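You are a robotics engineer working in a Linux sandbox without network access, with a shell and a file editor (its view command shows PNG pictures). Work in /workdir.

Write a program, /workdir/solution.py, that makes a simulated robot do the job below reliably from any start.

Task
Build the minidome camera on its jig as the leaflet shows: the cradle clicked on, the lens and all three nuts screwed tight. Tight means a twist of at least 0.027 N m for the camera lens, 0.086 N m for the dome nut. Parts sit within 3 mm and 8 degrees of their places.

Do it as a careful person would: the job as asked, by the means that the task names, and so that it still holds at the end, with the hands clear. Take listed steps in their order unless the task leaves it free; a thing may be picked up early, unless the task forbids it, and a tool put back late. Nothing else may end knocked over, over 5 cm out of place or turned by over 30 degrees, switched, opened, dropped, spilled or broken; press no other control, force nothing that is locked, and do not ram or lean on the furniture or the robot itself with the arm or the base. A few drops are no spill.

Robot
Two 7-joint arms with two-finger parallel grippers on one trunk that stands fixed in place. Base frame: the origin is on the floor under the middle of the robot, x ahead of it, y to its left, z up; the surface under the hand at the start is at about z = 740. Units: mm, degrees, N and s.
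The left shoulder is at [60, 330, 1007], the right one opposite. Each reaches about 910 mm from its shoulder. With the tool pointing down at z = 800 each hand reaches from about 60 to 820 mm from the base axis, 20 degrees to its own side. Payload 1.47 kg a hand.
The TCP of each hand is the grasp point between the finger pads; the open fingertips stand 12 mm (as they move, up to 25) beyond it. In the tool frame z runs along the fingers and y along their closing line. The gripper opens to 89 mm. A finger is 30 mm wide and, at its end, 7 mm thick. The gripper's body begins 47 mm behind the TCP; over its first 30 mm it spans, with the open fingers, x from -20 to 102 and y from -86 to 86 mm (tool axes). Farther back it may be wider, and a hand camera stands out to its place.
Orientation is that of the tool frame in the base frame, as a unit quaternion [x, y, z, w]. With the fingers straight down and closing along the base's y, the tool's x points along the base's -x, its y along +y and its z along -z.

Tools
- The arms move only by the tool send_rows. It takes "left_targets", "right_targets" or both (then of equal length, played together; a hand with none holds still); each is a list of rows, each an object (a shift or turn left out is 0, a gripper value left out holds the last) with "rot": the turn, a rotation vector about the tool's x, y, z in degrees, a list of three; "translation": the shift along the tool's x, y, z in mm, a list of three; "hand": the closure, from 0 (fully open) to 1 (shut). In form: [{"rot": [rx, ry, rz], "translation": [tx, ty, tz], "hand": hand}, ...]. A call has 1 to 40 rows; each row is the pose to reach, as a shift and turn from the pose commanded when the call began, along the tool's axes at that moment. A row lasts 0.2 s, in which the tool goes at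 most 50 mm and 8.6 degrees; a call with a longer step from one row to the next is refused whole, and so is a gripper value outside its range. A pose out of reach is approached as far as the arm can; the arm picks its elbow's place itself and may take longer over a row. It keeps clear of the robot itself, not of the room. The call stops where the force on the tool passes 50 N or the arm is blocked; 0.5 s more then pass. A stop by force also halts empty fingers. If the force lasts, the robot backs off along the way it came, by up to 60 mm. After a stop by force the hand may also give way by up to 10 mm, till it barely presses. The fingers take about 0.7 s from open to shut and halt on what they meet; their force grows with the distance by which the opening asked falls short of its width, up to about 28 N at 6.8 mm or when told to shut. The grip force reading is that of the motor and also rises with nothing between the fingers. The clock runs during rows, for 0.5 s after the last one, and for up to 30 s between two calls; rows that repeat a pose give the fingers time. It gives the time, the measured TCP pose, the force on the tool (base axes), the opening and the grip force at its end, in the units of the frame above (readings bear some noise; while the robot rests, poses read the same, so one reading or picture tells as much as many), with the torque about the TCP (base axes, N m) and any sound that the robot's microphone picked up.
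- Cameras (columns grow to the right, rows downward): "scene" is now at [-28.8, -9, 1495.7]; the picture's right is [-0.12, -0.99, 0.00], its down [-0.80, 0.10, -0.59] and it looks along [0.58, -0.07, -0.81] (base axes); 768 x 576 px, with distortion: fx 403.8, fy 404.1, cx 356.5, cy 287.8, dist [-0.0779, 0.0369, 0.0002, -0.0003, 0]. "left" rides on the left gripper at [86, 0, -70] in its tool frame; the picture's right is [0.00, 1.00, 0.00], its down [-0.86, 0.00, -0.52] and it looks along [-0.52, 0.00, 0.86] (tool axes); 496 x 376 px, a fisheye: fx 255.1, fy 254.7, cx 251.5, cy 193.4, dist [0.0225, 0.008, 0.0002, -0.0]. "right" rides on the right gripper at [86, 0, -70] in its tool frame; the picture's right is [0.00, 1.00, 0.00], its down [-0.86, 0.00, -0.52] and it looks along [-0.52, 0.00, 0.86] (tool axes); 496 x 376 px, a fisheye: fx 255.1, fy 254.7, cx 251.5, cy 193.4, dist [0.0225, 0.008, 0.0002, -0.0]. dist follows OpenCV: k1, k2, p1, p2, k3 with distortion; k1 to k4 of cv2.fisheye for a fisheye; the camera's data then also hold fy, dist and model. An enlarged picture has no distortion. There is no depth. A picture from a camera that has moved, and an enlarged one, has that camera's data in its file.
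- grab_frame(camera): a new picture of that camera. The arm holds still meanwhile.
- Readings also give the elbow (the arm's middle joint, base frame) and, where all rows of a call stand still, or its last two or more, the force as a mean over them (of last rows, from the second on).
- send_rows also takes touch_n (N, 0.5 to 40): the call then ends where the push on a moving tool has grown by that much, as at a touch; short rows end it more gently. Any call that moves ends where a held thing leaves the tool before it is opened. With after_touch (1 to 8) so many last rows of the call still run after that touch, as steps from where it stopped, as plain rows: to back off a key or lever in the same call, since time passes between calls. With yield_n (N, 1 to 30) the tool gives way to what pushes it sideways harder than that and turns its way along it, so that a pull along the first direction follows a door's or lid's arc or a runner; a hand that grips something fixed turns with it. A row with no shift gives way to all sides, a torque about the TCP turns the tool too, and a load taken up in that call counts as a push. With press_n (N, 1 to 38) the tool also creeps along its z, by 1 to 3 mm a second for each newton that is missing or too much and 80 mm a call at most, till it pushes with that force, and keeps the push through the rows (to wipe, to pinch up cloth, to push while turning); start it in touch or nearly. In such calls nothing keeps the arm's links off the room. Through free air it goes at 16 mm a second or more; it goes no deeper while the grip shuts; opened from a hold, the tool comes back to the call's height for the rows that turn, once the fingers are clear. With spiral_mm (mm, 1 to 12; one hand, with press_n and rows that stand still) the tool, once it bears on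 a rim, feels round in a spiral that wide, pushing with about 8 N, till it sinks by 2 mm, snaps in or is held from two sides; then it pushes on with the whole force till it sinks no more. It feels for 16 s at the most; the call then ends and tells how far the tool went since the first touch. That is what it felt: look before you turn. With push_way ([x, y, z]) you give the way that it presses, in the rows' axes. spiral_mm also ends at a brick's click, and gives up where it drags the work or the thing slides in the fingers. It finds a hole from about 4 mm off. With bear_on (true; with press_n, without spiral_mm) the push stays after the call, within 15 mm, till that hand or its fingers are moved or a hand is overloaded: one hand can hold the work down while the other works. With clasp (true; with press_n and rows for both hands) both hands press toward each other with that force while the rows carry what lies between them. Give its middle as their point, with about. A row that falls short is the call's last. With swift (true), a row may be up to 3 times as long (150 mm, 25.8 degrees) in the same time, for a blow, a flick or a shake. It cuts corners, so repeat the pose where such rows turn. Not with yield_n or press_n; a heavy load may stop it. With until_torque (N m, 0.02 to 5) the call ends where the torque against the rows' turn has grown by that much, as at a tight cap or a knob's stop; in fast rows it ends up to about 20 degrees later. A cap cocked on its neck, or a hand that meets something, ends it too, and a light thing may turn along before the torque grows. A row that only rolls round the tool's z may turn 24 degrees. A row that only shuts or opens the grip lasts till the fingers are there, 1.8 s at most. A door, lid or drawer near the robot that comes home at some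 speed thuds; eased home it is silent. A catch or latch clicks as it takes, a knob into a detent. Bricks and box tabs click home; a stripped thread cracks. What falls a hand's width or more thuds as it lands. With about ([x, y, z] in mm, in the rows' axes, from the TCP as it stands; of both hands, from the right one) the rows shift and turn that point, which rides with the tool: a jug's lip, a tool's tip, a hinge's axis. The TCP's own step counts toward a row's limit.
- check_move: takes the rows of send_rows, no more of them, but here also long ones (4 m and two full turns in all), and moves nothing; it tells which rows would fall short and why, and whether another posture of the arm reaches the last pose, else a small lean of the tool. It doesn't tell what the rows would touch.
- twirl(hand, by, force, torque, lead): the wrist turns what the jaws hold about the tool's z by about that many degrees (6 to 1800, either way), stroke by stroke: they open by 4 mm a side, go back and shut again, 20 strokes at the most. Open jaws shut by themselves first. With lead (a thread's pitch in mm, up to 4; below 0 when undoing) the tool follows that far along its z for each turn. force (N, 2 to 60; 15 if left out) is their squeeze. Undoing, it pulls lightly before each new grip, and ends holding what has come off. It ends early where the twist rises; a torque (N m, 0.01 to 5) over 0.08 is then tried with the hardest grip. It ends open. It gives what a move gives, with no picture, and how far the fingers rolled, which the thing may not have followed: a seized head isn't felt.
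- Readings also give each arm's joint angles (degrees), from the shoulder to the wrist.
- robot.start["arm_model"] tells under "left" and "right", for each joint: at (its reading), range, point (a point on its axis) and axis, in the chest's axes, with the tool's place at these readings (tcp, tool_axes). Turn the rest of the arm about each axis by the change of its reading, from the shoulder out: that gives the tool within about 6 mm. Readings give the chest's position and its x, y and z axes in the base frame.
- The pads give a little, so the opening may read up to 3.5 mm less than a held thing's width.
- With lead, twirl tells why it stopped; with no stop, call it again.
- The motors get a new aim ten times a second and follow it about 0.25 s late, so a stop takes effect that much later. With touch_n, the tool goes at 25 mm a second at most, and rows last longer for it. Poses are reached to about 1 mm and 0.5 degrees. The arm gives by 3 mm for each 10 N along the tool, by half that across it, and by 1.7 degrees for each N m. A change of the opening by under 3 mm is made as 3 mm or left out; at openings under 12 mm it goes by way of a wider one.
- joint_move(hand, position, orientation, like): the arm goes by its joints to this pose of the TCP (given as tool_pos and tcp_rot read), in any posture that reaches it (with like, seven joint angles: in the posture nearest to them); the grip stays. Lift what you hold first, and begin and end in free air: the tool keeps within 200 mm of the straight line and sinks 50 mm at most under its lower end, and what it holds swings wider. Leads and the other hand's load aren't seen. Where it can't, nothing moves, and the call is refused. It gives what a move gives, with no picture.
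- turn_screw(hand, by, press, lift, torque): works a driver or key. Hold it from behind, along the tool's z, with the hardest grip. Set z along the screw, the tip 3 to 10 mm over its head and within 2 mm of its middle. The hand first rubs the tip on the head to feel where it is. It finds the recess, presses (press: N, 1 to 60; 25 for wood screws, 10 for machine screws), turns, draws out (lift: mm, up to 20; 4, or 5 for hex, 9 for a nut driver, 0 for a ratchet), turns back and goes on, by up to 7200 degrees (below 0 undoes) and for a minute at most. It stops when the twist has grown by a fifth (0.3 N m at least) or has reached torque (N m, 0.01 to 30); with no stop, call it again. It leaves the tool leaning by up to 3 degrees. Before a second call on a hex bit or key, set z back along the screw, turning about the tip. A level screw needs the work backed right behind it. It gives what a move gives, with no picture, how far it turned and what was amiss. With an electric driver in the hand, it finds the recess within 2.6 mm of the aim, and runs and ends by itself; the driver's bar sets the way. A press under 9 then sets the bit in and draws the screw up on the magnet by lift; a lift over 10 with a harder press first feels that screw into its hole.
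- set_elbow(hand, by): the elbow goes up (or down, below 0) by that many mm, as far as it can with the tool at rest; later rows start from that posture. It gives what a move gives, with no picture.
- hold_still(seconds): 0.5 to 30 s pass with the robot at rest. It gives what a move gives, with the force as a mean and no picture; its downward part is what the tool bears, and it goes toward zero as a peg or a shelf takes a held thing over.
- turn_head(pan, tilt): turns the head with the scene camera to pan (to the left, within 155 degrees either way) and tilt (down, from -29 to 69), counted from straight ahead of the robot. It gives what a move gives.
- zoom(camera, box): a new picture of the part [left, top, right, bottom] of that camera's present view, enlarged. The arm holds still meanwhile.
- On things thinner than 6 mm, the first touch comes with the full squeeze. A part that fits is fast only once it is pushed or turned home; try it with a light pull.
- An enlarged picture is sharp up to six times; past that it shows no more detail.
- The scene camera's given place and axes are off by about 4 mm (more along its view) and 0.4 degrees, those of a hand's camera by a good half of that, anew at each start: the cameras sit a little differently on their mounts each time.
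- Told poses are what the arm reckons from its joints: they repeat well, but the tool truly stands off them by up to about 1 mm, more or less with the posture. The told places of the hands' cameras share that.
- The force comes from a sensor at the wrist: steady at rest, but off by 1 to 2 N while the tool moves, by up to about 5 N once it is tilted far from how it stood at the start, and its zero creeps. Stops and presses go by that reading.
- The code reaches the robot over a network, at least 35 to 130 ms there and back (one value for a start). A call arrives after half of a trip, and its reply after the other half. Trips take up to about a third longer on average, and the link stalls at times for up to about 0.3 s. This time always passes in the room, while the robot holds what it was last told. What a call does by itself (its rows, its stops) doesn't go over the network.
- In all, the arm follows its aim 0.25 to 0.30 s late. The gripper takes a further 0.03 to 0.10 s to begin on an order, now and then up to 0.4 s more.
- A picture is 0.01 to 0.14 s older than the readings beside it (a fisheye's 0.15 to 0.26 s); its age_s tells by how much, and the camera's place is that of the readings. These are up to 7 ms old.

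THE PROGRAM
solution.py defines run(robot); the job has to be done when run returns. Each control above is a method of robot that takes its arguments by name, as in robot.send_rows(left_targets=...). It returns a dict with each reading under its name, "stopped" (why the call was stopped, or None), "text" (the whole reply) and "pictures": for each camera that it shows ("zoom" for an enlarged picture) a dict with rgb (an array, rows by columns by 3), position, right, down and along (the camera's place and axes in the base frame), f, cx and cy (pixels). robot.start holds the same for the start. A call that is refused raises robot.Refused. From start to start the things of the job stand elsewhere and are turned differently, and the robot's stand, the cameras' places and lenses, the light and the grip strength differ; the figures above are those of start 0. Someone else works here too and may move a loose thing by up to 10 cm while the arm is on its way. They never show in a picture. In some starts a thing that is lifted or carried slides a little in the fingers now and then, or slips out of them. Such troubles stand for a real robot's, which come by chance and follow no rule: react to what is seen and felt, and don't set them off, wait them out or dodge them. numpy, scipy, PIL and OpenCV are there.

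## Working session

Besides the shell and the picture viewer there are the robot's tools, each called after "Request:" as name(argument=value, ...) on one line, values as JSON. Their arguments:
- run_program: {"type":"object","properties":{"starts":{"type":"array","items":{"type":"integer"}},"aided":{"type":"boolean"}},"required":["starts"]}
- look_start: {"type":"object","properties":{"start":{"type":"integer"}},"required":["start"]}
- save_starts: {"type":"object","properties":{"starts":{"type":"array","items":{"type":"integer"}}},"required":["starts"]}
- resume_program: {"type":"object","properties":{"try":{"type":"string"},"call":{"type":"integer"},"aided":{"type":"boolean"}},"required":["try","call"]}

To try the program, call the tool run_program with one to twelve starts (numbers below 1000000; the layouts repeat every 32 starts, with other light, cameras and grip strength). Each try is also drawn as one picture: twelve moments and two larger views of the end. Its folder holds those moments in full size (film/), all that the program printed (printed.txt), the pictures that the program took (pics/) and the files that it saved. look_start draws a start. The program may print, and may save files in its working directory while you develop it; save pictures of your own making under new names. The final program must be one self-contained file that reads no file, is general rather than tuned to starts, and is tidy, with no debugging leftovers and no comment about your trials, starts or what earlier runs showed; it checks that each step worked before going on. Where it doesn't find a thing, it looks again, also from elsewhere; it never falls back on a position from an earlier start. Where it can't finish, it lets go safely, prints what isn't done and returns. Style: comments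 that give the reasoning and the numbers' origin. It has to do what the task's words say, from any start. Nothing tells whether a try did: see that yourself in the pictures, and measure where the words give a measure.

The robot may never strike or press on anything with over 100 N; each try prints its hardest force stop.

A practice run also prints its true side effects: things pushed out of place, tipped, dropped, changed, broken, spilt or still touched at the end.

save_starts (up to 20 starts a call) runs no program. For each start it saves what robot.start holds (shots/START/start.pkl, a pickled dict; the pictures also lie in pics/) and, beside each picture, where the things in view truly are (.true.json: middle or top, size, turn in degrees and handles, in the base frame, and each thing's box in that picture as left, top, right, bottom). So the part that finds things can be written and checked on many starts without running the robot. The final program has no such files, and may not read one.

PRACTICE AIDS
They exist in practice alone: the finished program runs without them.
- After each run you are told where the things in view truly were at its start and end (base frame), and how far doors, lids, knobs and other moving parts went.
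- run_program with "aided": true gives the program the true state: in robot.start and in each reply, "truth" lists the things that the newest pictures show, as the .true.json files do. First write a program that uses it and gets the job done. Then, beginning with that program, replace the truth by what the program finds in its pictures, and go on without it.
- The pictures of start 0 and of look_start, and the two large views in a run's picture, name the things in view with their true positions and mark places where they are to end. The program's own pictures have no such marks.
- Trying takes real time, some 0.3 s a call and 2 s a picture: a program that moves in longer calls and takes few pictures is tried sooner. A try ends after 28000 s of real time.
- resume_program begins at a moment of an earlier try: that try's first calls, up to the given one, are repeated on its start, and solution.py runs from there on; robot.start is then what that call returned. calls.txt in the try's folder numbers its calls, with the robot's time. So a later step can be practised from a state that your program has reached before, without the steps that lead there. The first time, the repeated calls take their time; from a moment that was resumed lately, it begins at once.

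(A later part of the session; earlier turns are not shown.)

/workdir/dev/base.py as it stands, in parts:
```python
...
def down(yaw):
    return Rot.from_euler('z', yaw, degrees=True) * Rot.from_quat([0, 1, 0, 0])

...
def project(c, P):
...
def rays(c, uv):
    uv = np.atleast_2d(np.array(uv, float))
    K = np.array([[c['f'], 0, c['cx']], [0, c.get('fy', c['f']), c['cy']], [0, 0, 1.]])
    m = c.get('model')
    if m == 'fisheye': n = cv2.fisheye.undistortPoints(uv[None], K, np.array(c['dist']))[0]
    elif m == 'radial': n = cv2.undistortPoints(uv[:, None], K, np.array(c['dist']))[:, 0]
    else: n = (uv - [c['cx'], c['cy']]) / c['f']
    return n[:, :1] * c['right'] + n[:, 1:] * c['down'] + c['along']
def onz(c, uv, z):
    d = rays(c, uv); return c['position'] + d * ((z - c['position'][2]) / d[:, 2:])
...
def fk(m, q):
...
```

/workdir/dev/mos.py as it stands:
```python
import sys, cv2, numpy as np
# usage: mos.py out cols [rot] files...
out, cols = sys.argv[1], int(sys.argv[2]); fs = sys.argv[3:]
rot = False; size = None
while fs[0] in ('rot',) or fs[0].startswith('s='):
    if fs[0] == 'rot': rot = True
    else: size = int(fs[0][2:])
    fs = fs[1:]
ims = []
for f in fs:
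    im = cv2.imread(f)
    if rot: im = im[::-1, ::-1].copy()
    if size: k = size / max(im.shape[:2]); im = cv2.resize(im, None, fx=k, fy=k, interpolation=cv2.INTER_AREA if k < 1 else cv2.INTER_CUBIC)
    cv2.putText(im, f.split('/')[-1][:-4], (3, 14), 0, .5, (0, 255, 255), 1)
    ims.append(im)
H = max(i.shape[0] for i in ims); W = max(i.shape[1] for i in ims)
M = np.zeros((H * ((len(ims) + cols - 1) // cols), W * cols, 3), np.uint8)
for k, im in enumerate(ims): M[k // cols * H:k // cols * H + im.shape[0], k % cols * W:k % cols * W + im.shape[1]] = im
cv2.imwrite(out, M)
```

View /workdir/pics/a.png

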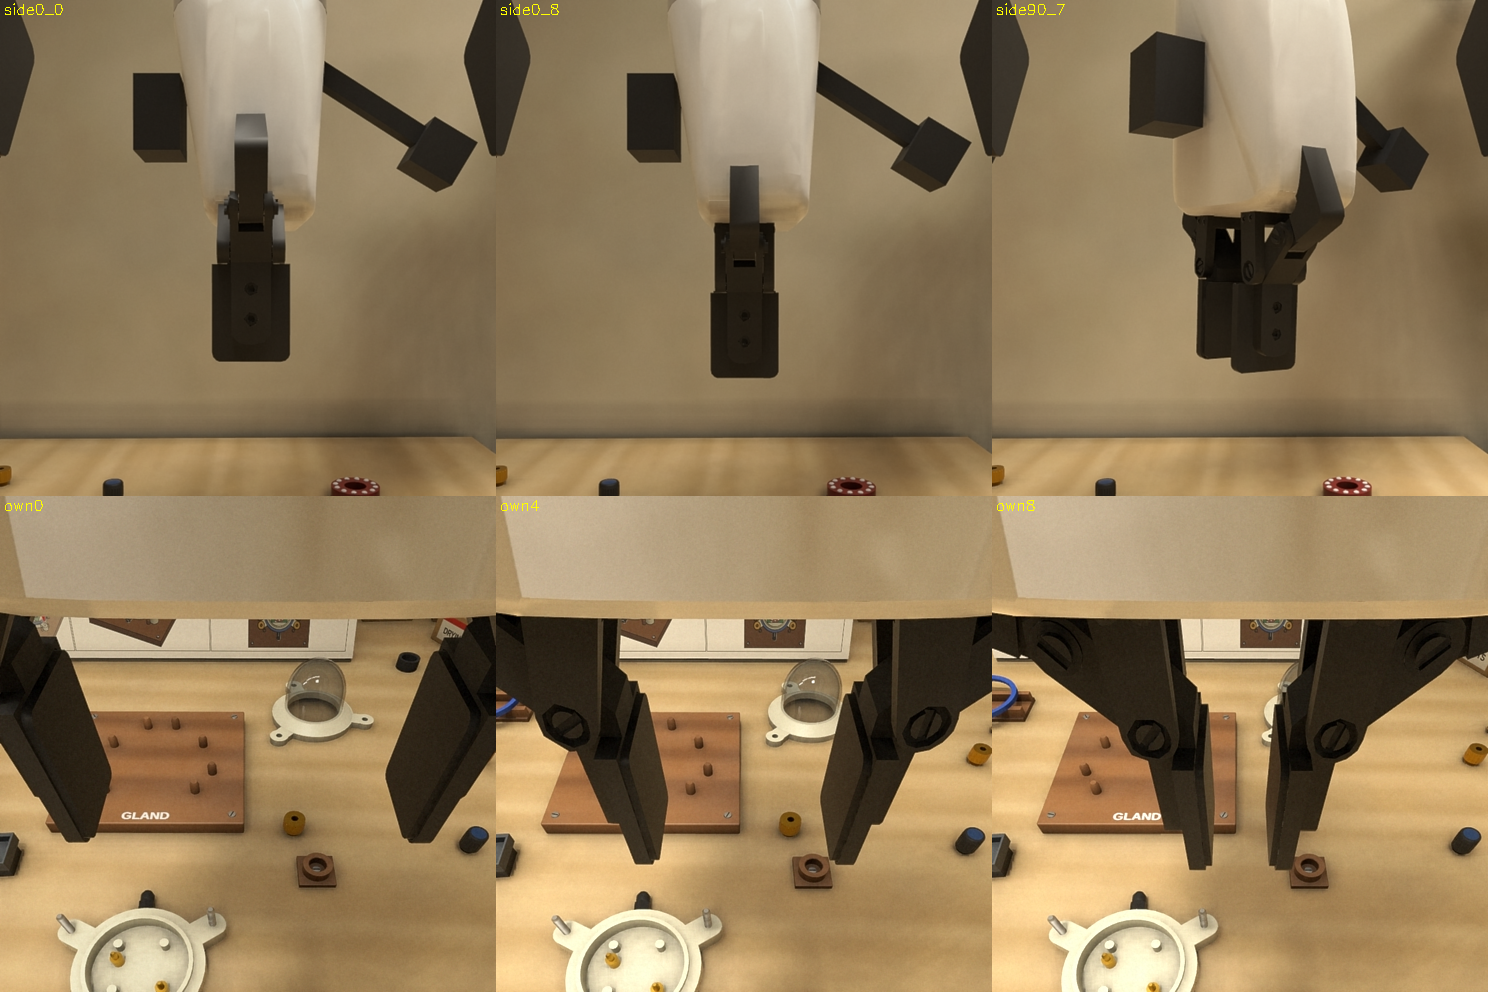

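```bash
cd /workdir
cat > /tmp/t.py <<'E'
import sys; sys.path.insert(0,'dev')
from base import *
np.set_printoptions(precision=1, suppress=True, linewidth=150)
d=pickle.load(open('shots/0/start.pkl','rb')); m=d['arm_model']['right']
def follow(q,p,w=np.ones(7),n=30):
    q=np.array(q,float); o,t0,a=fk(m,q)
    for k in range(1,n+1):
        pk=t0+(np.array(p)-t0)*k/n
        for it in range(2):
            o,t,a=fk(m,q)
            J=np.array([np.r_[np.cross(ax,t-pp),ax*200] for pp,ax in o]).T
            e=np.r_[pk-t,200*(down(0)*Rot.from_matrix(a.T).inv()).as_rotvec()]
            q+=np.degrees(w*(np.linalg.pinv(J*w)@e))
    return q
seq=[([450,-250,950],[-19.7, -14.5, 29.5, 133.1, 8.1, 59.7, -175.1]),([450,-250,900],[-19.2, -10.2, 30.4, 138.0, 6.4, 50.9, -173.5]),([450,-250,850],[-19.3, -3.7, 31.0, 141.6, 2.7, 41.5, -170.5]),
([550,-250,850],[-18.0, 15.5, 28.4, 120.1, -10.2, 46.6, -163.5]),([650,-250,850],[-12.7, 33.3, 25.1, 94.1, -16.4, 56.2, -162.2]),([650,-50,850],[8.2, 45.5, 25.9, 74.4, -20.4, 64.5, -144.1]),
([450,-50,850],[1.2, 13.5, 35.6, 123.8, -11.1, 45.7, -136.2]),([450,-250,850],[-14.2, -3.5, 25.9, 141.7, 2.3, 41.3, -170.2]),([450,-250,950],[-12.8, -13.9, 23.2, 133.2, 6.1, 59.5, -173.4])]
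for a,b in zip(seq,seq[1:]): print(follow(a[1],b[0]), np.array(b[1]))
# overlay joints on the arm pictures
for nm in ('arm0',):
    c=pickle.load(open(f'runs/004_start0/{nm}.pkl','rb')); q=pickle.load(open(f'runs/004_start0/{nm}q.pkl','rb'))
E
python3 /tmp/t.py
```

```text
[ -20.   -10.    30.9  137.9    6.6   50.8 -173.6] [ -19.2  -10.2   30.4  138.     6.4   50.9 -173.5]
[ -19.9   -3.5   31.5  141.5    2.7   41.5 -170.5] [ -19.3   -3.7   31.   141.6    2.7   41.5 -170.5]
[ -18.1   15.5   28.5  120.2  -10.1   46.5 -163.5] [ -18.    15.5   28.4  120.1  -10.2   46.6 -163.5]
[ -12.5   33.3   24.8   94.1  -16.1   56.1 -162.3] [ -12.7   33.3   25.1   94.1  -16.4   56.2 -162.2]
[   8.5   45.6   25.4   74.2  -19.9   64.5 -144.3] [   8.2   45.5   25.9   74.4  -20.4   64.5 -144.1]
[   1.7   13.4   35.   123.9  -10.7   45.6 -136.5] [   1.2   13.5   35.6  123.8  -11.1   45.7 -136.2]
[ -14.8   -3.3   26.4  141.5    2.2   41.5 -170.1] [ -14.2   -3.5   25.9  141.7    2.3   41.3 -170.2]
[ -13.8  -13.7   24.   133.     6.4   59.7 -173.7] [ -12.8  -13.9   23.2  133.2    6.1   59.5 -173.4]
```

```bash
cd /workdir; cat > /tmp/t.py <<'E'
import sys; sys.path.insert(0,'dev')
from base import *
np.set_printoptions(precision=1, suppress=True, linewidth=150)
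B=[(2,0,55,0,66),(2,0,55,70,62),(2,0,25,135,58),(2,0,0,200,54),(3,20,0,250,58),(3,52,5,293,58),(4,52,-65,293,56),(4,20,-60,345,54),(4,-10,-30,395,52),(4,-25,0,440,48),(5,-25,0,490,46),(5,-25,25,540,44),(5,-25,50,590,42),(5,-25,50,635,44),(6,-25,-10,635,50),(6,-95,0,625,52),(6,-101,0,680,48)]
def balls(m,q):
    def chain(q):
        R=Rot.identity(); t=np.zeros(3); out=[(R,t)]
        for a,p,ax,qq in zip(m['at'],m['point'],m['axis'],q):
            p=np.array(p); ax=np.array(ax); r=Rot.from_rotvec(ax/np.linalg.norm(ax)*np.radians(qq-a))
            t=R.apply(p-r.apply(p))+t; R=R*r; out.append((R,t))
        return out
    z=chain([0]*7); c=chain(q)
    return np.array([c[k][0].apply(z[k][0].inv().apply(np.array(m['point'][0])+[x,y,zz]-z[k][1]))+c[k][1]+[0,0,1007] for k,x,y,zz,r in B])
ims=[]
for s in (4,7,5,6):
    d=pickle.load(open(f'shots/{s}/start.pkl','rb')); c=d['pictures']['scene']; im=c['rgb'][:,:,::-1].copy()
    for h in ('left','right'):
        for P,b in zip(balls(d['arm_model'][h],d[h+'_joint angles']),B):
            v=P-c['position']; D=np.linalg.norm(v); v/=D
            e1=np.cross(v,[0,0,1]); e1/=np.linalg.norm(e1); e2=np.cross(v,e1); t=np.linspace(0,6.28,40)[:,None]
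            u=project(c,P+b[4]/np.sqrt(1-(b[4]/D)**2)*(np.cos(t)*e1+np.sin(t)*e2))
            if np.abs(u).max()<3000: cv2.polylines(im,[u.astype(np.int32)],True,(0,0,255),1)
    ims.append(im)
cv2.imwrite('pics/a.png',np.vstack([np.hstack(ims[:2]),np.hstack(ims[2:])]))
m=pickle.load(open('shots/0/start.pkl','rb'))['arm_model']['right']
for q in ([16.7,-27.6,-15.9,133.6,-7.7,73.3,-175.4],[43.8,-13.7,-31.0,133,-9.4,59.8,-161],[120.1,-18.1,-86.8,127.9,-24.1,55.4,-133.2],[120.2, -20.6, -85.3, 127.8, -29.0, 57.4, -168.1],[20.4, -22.1, -2.2, 119.3, -0.8, 82.7, -161.6]):
    y=balls(m,q)[:,1]-np.array(B)[:,4]; print(y.min(), y.argmin())
E
python3 /tmp/t.py
```

```text
-490.4124448994692 6
-486.03663398306355 6
-487.5614159579884 6
-494.99170451510577 6
-471.06822287707723 6
```

View /workdir/pics/a.png

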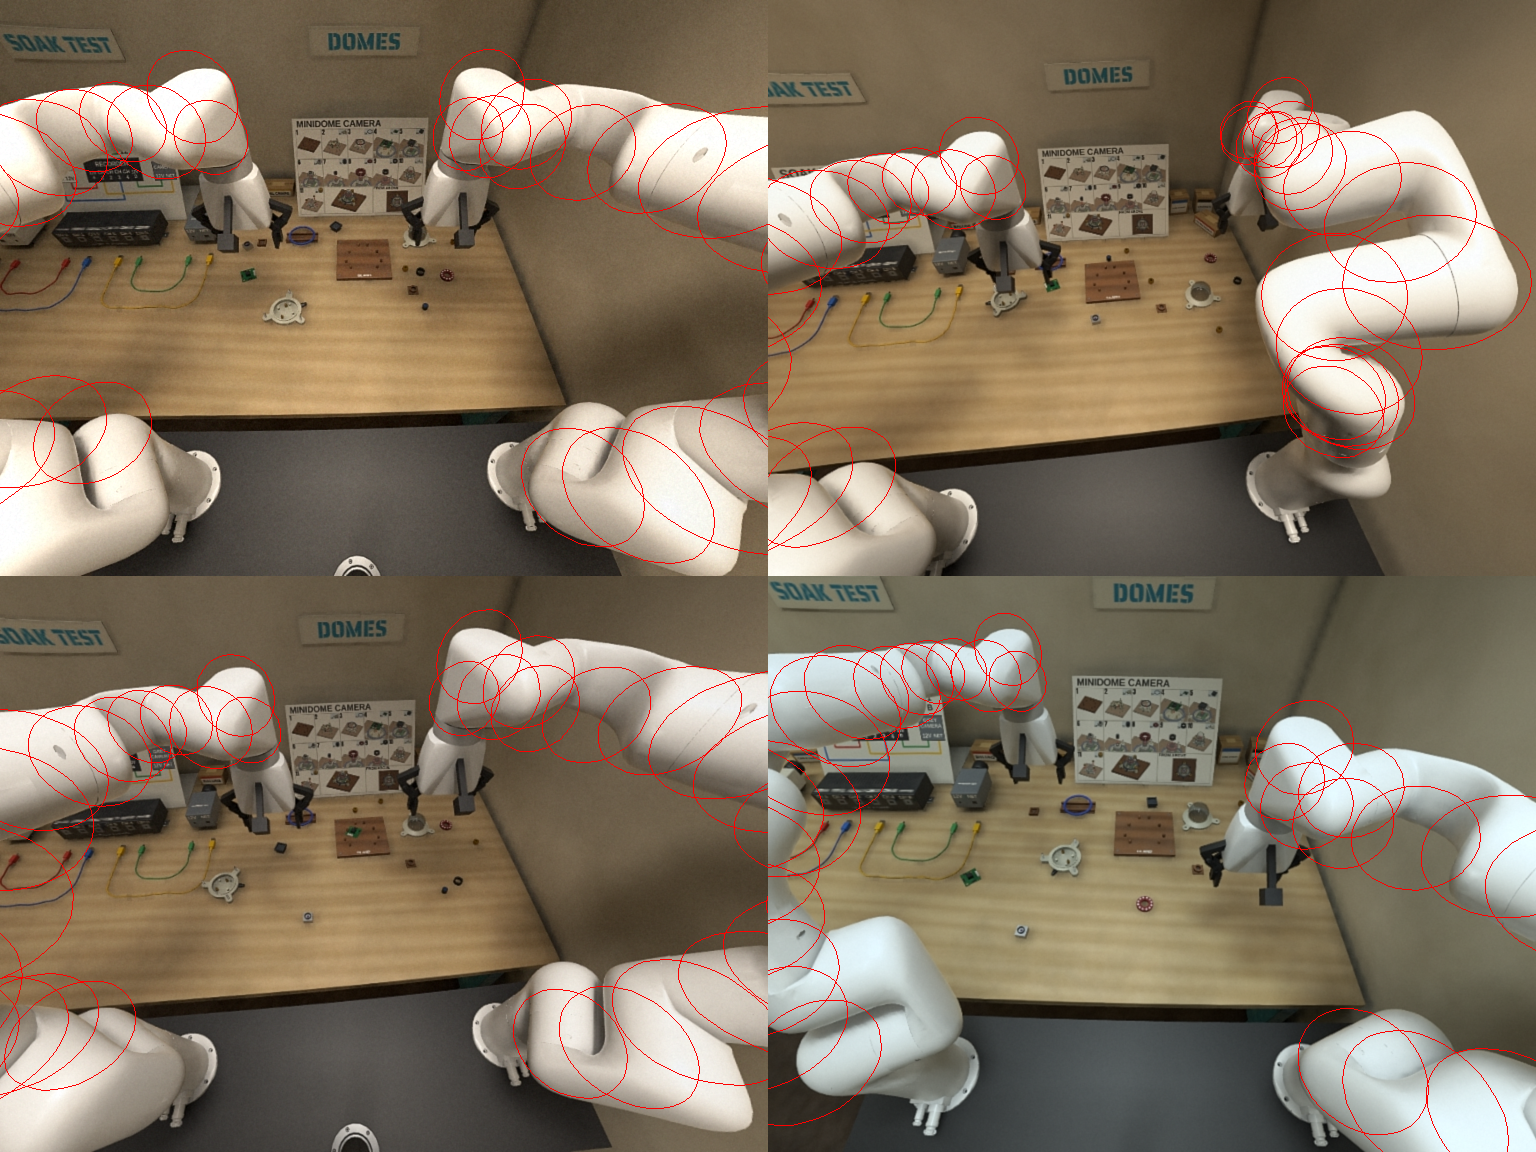

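```bash
cd /workdir; sed -i 's/^B=.*/B=[(2,0,-55,0,66),(2,0,-60,70,62),(2,0,-30,135,60),(2,0,0,200,54),(3,20,0,250,58),(3,52,5,293,58),(4,52,-65,293,58),(4,20,-72,345,52),(4,-15,-68,390,50),(4,-25,-20,420,50),(5,-25,0,480,48),(5,-25,-25,540,44),(5,-25,-45,590,42),(5,-25,-40,635,44),(6,-25,10,635,50),(6,-95,0,630,50),(6,-101,0,680,48)]/; s/for s in (4,7,5,6)/for s in (1,7,14,3)/' /tmp/t.py; python3 /tmp/t.py
```

```text
-492.69554980405474 7
-488.03663398306355 6
-489.5614159579884 6
-496.99170451510577 6
-473.06822287707723 6
```

View /workdir/pics/a.png

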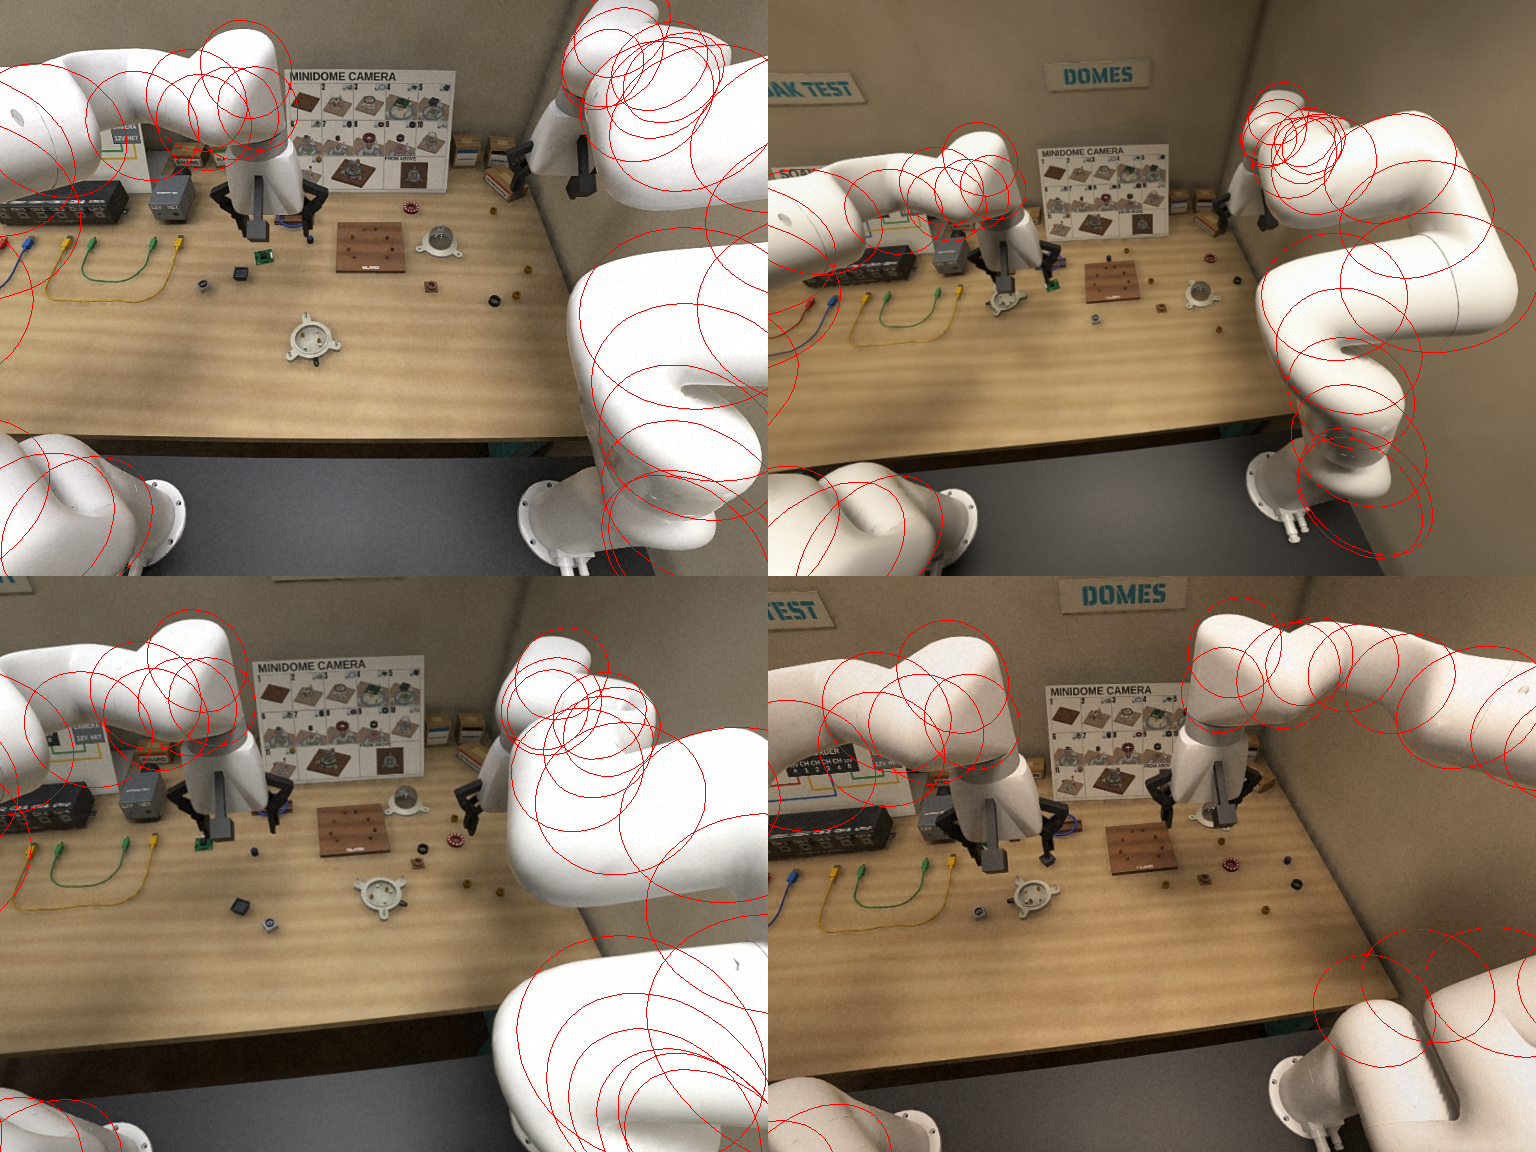

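```bash
cd /workdir; cat > /tmp/t.py <<'E'
import sys; sys.path.insert(0,'dev')
from base import *
np.set_printoptions(precision=1, suppress=True, linewidth=150)
L=lambda n: pickle.load(open(f'runs/003_start0/{n}.pkl','rb'))
def un(p,off): # mosaic px (rotated) -> picture px
    p=np.array(p,float)-off; return 495-p
def tri(n,a,oa,b,ob):
    A=np.zeros((3,3)); y=np.zeros(3)
    for c,u in ((L(n+'0'),un(a,oa)),(L(n+'1'),un(b,ob))):
        d=rays(c,u)[0]; d/=np.linalg.norm(d); M=np.eye(3)-np.outer(d,d); A+=M; y+=M@c['position']
    return np.linalg.solve(A,y)
def loc(P,c,yaw): return Rot.from_euler('z',-yaw,degrees=True).apply(np.array(P)-c)
print('base')
pts={'studA':((97,154),(611,158)),'studB':((397,137),(877,150)),'studC':((261,405),(760,342)),'pin1':((207,216),(705,222)),'pin2':((299,275),(799,263)),'post1':((207,188),(706,216)),'post2':((294,186),(789,216)),'post3':((211,278),(706,282)),'gland':((244,66),(743,155))}
T={k:tri('base',a,(0,0),b,(496,0)) for k,(a,b) in pts.items()}
c=(T['studA']+T['studB']+T['studC'])/3; c[2]=740; v=T['studC']-c; yaw=np.degrees(np.arctan2(v[1],v[0])); print(c,yaw)
for k in T: print(k,loc(T[k],c,yaw))
for nm,z,p in (('flange',752,[(131,232),(374,232)]),('rimout',755,[(151,229),(355,229)]),('rimin',755,[(159,229),(347,229)]),('lug',752,[(235,370),(286,368),(261,413)]),('post',749,[(198,188),(216,188)]),('pinb',749,[(196,217),(221,217),(202,216),(213,216)]),('gland',748,[(232,90),(259,90)])):
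    print(nm,loc(onz(L('base0'),un(p,(0,0)),z),c,yaw).tolist())
print('jig')
pts={'sNL':((1135,379),(1076,827)),'sNR':((1408,379),(1405,826)),'sFR':((1408,134),(1405,673)),'p1':((1253,158),(1264,677)),'p2':((1305,157),(1310,676)),'p3':((1356,208),(1353,701)),'p4':((1374,280),(1369,740)),'p5':((1347,325),(1337,771)),'p6':((1195,325),(1168,770)),'p7':((1171,280),(1157,741)),'cNL':((1118,397),(1045,845)),'cNR':((1426,397),(1427,845)),'cFR':((1425,121),(1419,668))}
T={k:tri('jig',a,(992,0),b,(992,496)) for k,(a,b) in pts.items()}
c=(T['sNL']+T['sFR'])/2; c[2]=740; print(c)
for k in T: print(k,T[k]-c, np.hypot(*(T[k]-c)[:2]).round(1), np.degrees(np.arctan2(*(T[k]-c)[1::-1])).round(1))
print('board')
pts={'c1':((185,56),(696,146)),'c2':((421,191),(925,227)),'c3':((284,429),(788,403)),'c4':((46,290),(538,297)),'h1':((317,175),(821,215)),'h2':((98,277),(593,283)),'k1':((346,258),(854,248)),'k2':((372,272),(879,256)),'k3':((311,378),(816,331)),'k4':((286,363),(791,319)),'pl1':((166,253),(668,227)),'pl2':((250,302),(753,257)),'pl3':((297,219),(801,203)),'pt':((247,292),(747,250)),'a1':((160,315),(657,308)),'a3':((212,381),(709,355)),'b1':((141,141),(648,192)),'b3':((128,223),(628,245)),'d1':((276,114),(781,176))}
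T={k:tri('board',a,(0,0),b,(496,0)) for k,(a,b) in pts.items()}
c=sum(T['c%d'%i] for i in (1,2,3,4))/4; c[2]=740; v=T['c1']-T['c2']; yaw=np.degrees(np.arctan2(v[1],v[0])); print(c,yaw)
for k in T: print(k,loc(T[k],c,yaw))
print(loc(onz(L('board0'),un([(298,175),(336,175),(232,88),(216,116),(261,141)],(0,0)),742),c,yaw))
print('cradle')
pts={'c1':((97,601),(600,594)),'c2':((367,583),(850,583)),'c3':((385,853),(878,758)),'c4':((115,870),(601,771)),'i1':((108,610),(611,600)),'i2':((123,624),(622,614))}
T={k:tri('cradle',a,(0,496),b,(496,496)) for k,(a,b) in pts.items()}
c=sum(T['c%d'%i] for i in (1,2,3,4))/4; c[2]=740; v=T['c1']-T['c2']; yaw=np.degrees(np.arctan2(v[1],v[0])); print(c,yaw)
for k in T: print(k,loc(T[k],c,yaw))
print('cover')
pts={'h1':((185,917),(626,887)),'h2':((441,843),(935,831)),'h3':((261,687),(751,735))}
T={k:tri('cover',a,(0,496),b,(496,496)) for k,(a,b) in pts.items()}
c=sum(T.values())/3; c[2]=740; print(c,[ (T[k]-c, np.hypot(*(T[k]-c)[:2])) for k in T])
E
python3 /tmp/t.py 2>&1 | python3 -c "
import sys,re
print(re.sub(r'(\.\d)\d+',r'\1',sys.stdin.read()))"
```

```text
base
[452.4 -53.9 740. ] -177.1
studA [-26.8 -46.8  30.9]
studB [-27.1  46.8  30.8]
studC [53.9 -0.  30.4]
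pin1 [ -6.2 -14.8  18. ]
pin2 [15.1 14.9 18.3]
post1 [-16.1 -14.8  12. ]
post2 [-15.2  15.2  11.4]
post3 [ 15. -15.  11.]
gland [-58.6   0.2   7.7]
flange [[-2.3, -41.8, 12.0], [2.1, 41.7, 12.0]]
rimout [[-2.9, -34.3, 15.0], [0.7, 34.7, 15.0]]
rimin [[-2.8, -31.6, 15.0], [0.6, 32.0, 15.0]]
lug [[47.0, -8.6, 12.0], [47.2, 8.9, 12.0], [62.2, -0.5, 12.0]]
post [[-16.4, -18.2, 9.0], [-16.1, -11.9, 9.0]]
pinb [[-6.3, -19.5, 9.0], [-5.9, -10.7, 9.0], [-6.6, -17.4, 9.0], [-6.4, -13.5, 9.0]]
gland [[-50.3, -4.5, 8.0], [-49.8, 4.8, 8.0]]
jig
[651.4 -40.7 740. ]
sNL [-67.4  70.4  12.4] 97.5 133.7
sNR [-67.7 -69.9  12.7] 97.4 -134.1
sFR [ 67.4 -70.4  12.8] 97.5 -46.3
p1 [49.9 13.1 19.9] 51.6 14.7
p2 [ 50.2 -14.5  20.3] 52.3 -16.1
p3 [ 21.4 -42.2  20.6] 47.3 -63.1
p4 [-17.8 -52.6  22.2] 55.5 -108.7
p5 [-40.8 -39.   21.3] 56.5 -136.3
p6 [-40.8  37.8  22. ] 55.6 137.2
p7 [-17.5  51.5  21.6] 54.4 108.7
cNL [-76.5  79.2  11.1] 110.1 134.0
cNR [-76.9 -79.1  10.8] 110.3 -134.2
cFR [ 75.7 -79.7  11.9] 110.0 -46.5
board
[608.4 178.8 740. ] 60.0
c1 [ 20.4 -20.6   0.6]
c2 [-20.8 -20.6   0.2]
c3 [-20.5  20.7  -0.2]
c4 [20.9 20.5 -0. ]
h1 [ -5.9 -14.8   0.8]
h2 [15.  14.9  0.9]
k1 [-16.1  -5.9   5.1]
k2 [-20.2  -5.9   5.3]
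k3 [-20.   12.    5.5]
k4 [-15.9  11.9   5.7]
pl1 [7.  6.8 8.8]
pl2 [-7.1  6.8  9.2]
pl3 [-7.  -6.9  9.1]
pt [-5.8  5.9  9.3]
a1 [ 4.  15.1  1.2]
a3 [-7.7 19.7  1.6]
b1 [19.6 -6.   1.5]
b3 [15.2  5.7  1.2]
d1 [  3.9 -19.7   1.3]
[[ -2.5 -12.7   2. ]
 [ -7.4 -15.5   2. ]
 [ 12.6 -19.1   2. ]
 [ 12.6 -14.3   2. ]
 [  4.8 -14.4   2. ]]
cradle
[542.5  70.9 740. ] 93.7
c1 [ 14.7 -14.6  17.6]
c2 [-14.7 -14.6  17.8]
c3 [-14.7  14.7  17.8]
c4 [14.7 14.6 17.6]
i1 [ 13.5 -13.6  17.5]
i2 [ 12.2 -12.   16.6]
cover
[ 738.6 -192.1  740. ] [(array([-40.1,  37.2,   3.7]), np.float64(54.6)), (array([-12.7, -53.2,   4.1]), np.float64(54.6)), (array([52.8, 16. ,  3.5]), np.float64(55.1))]
```

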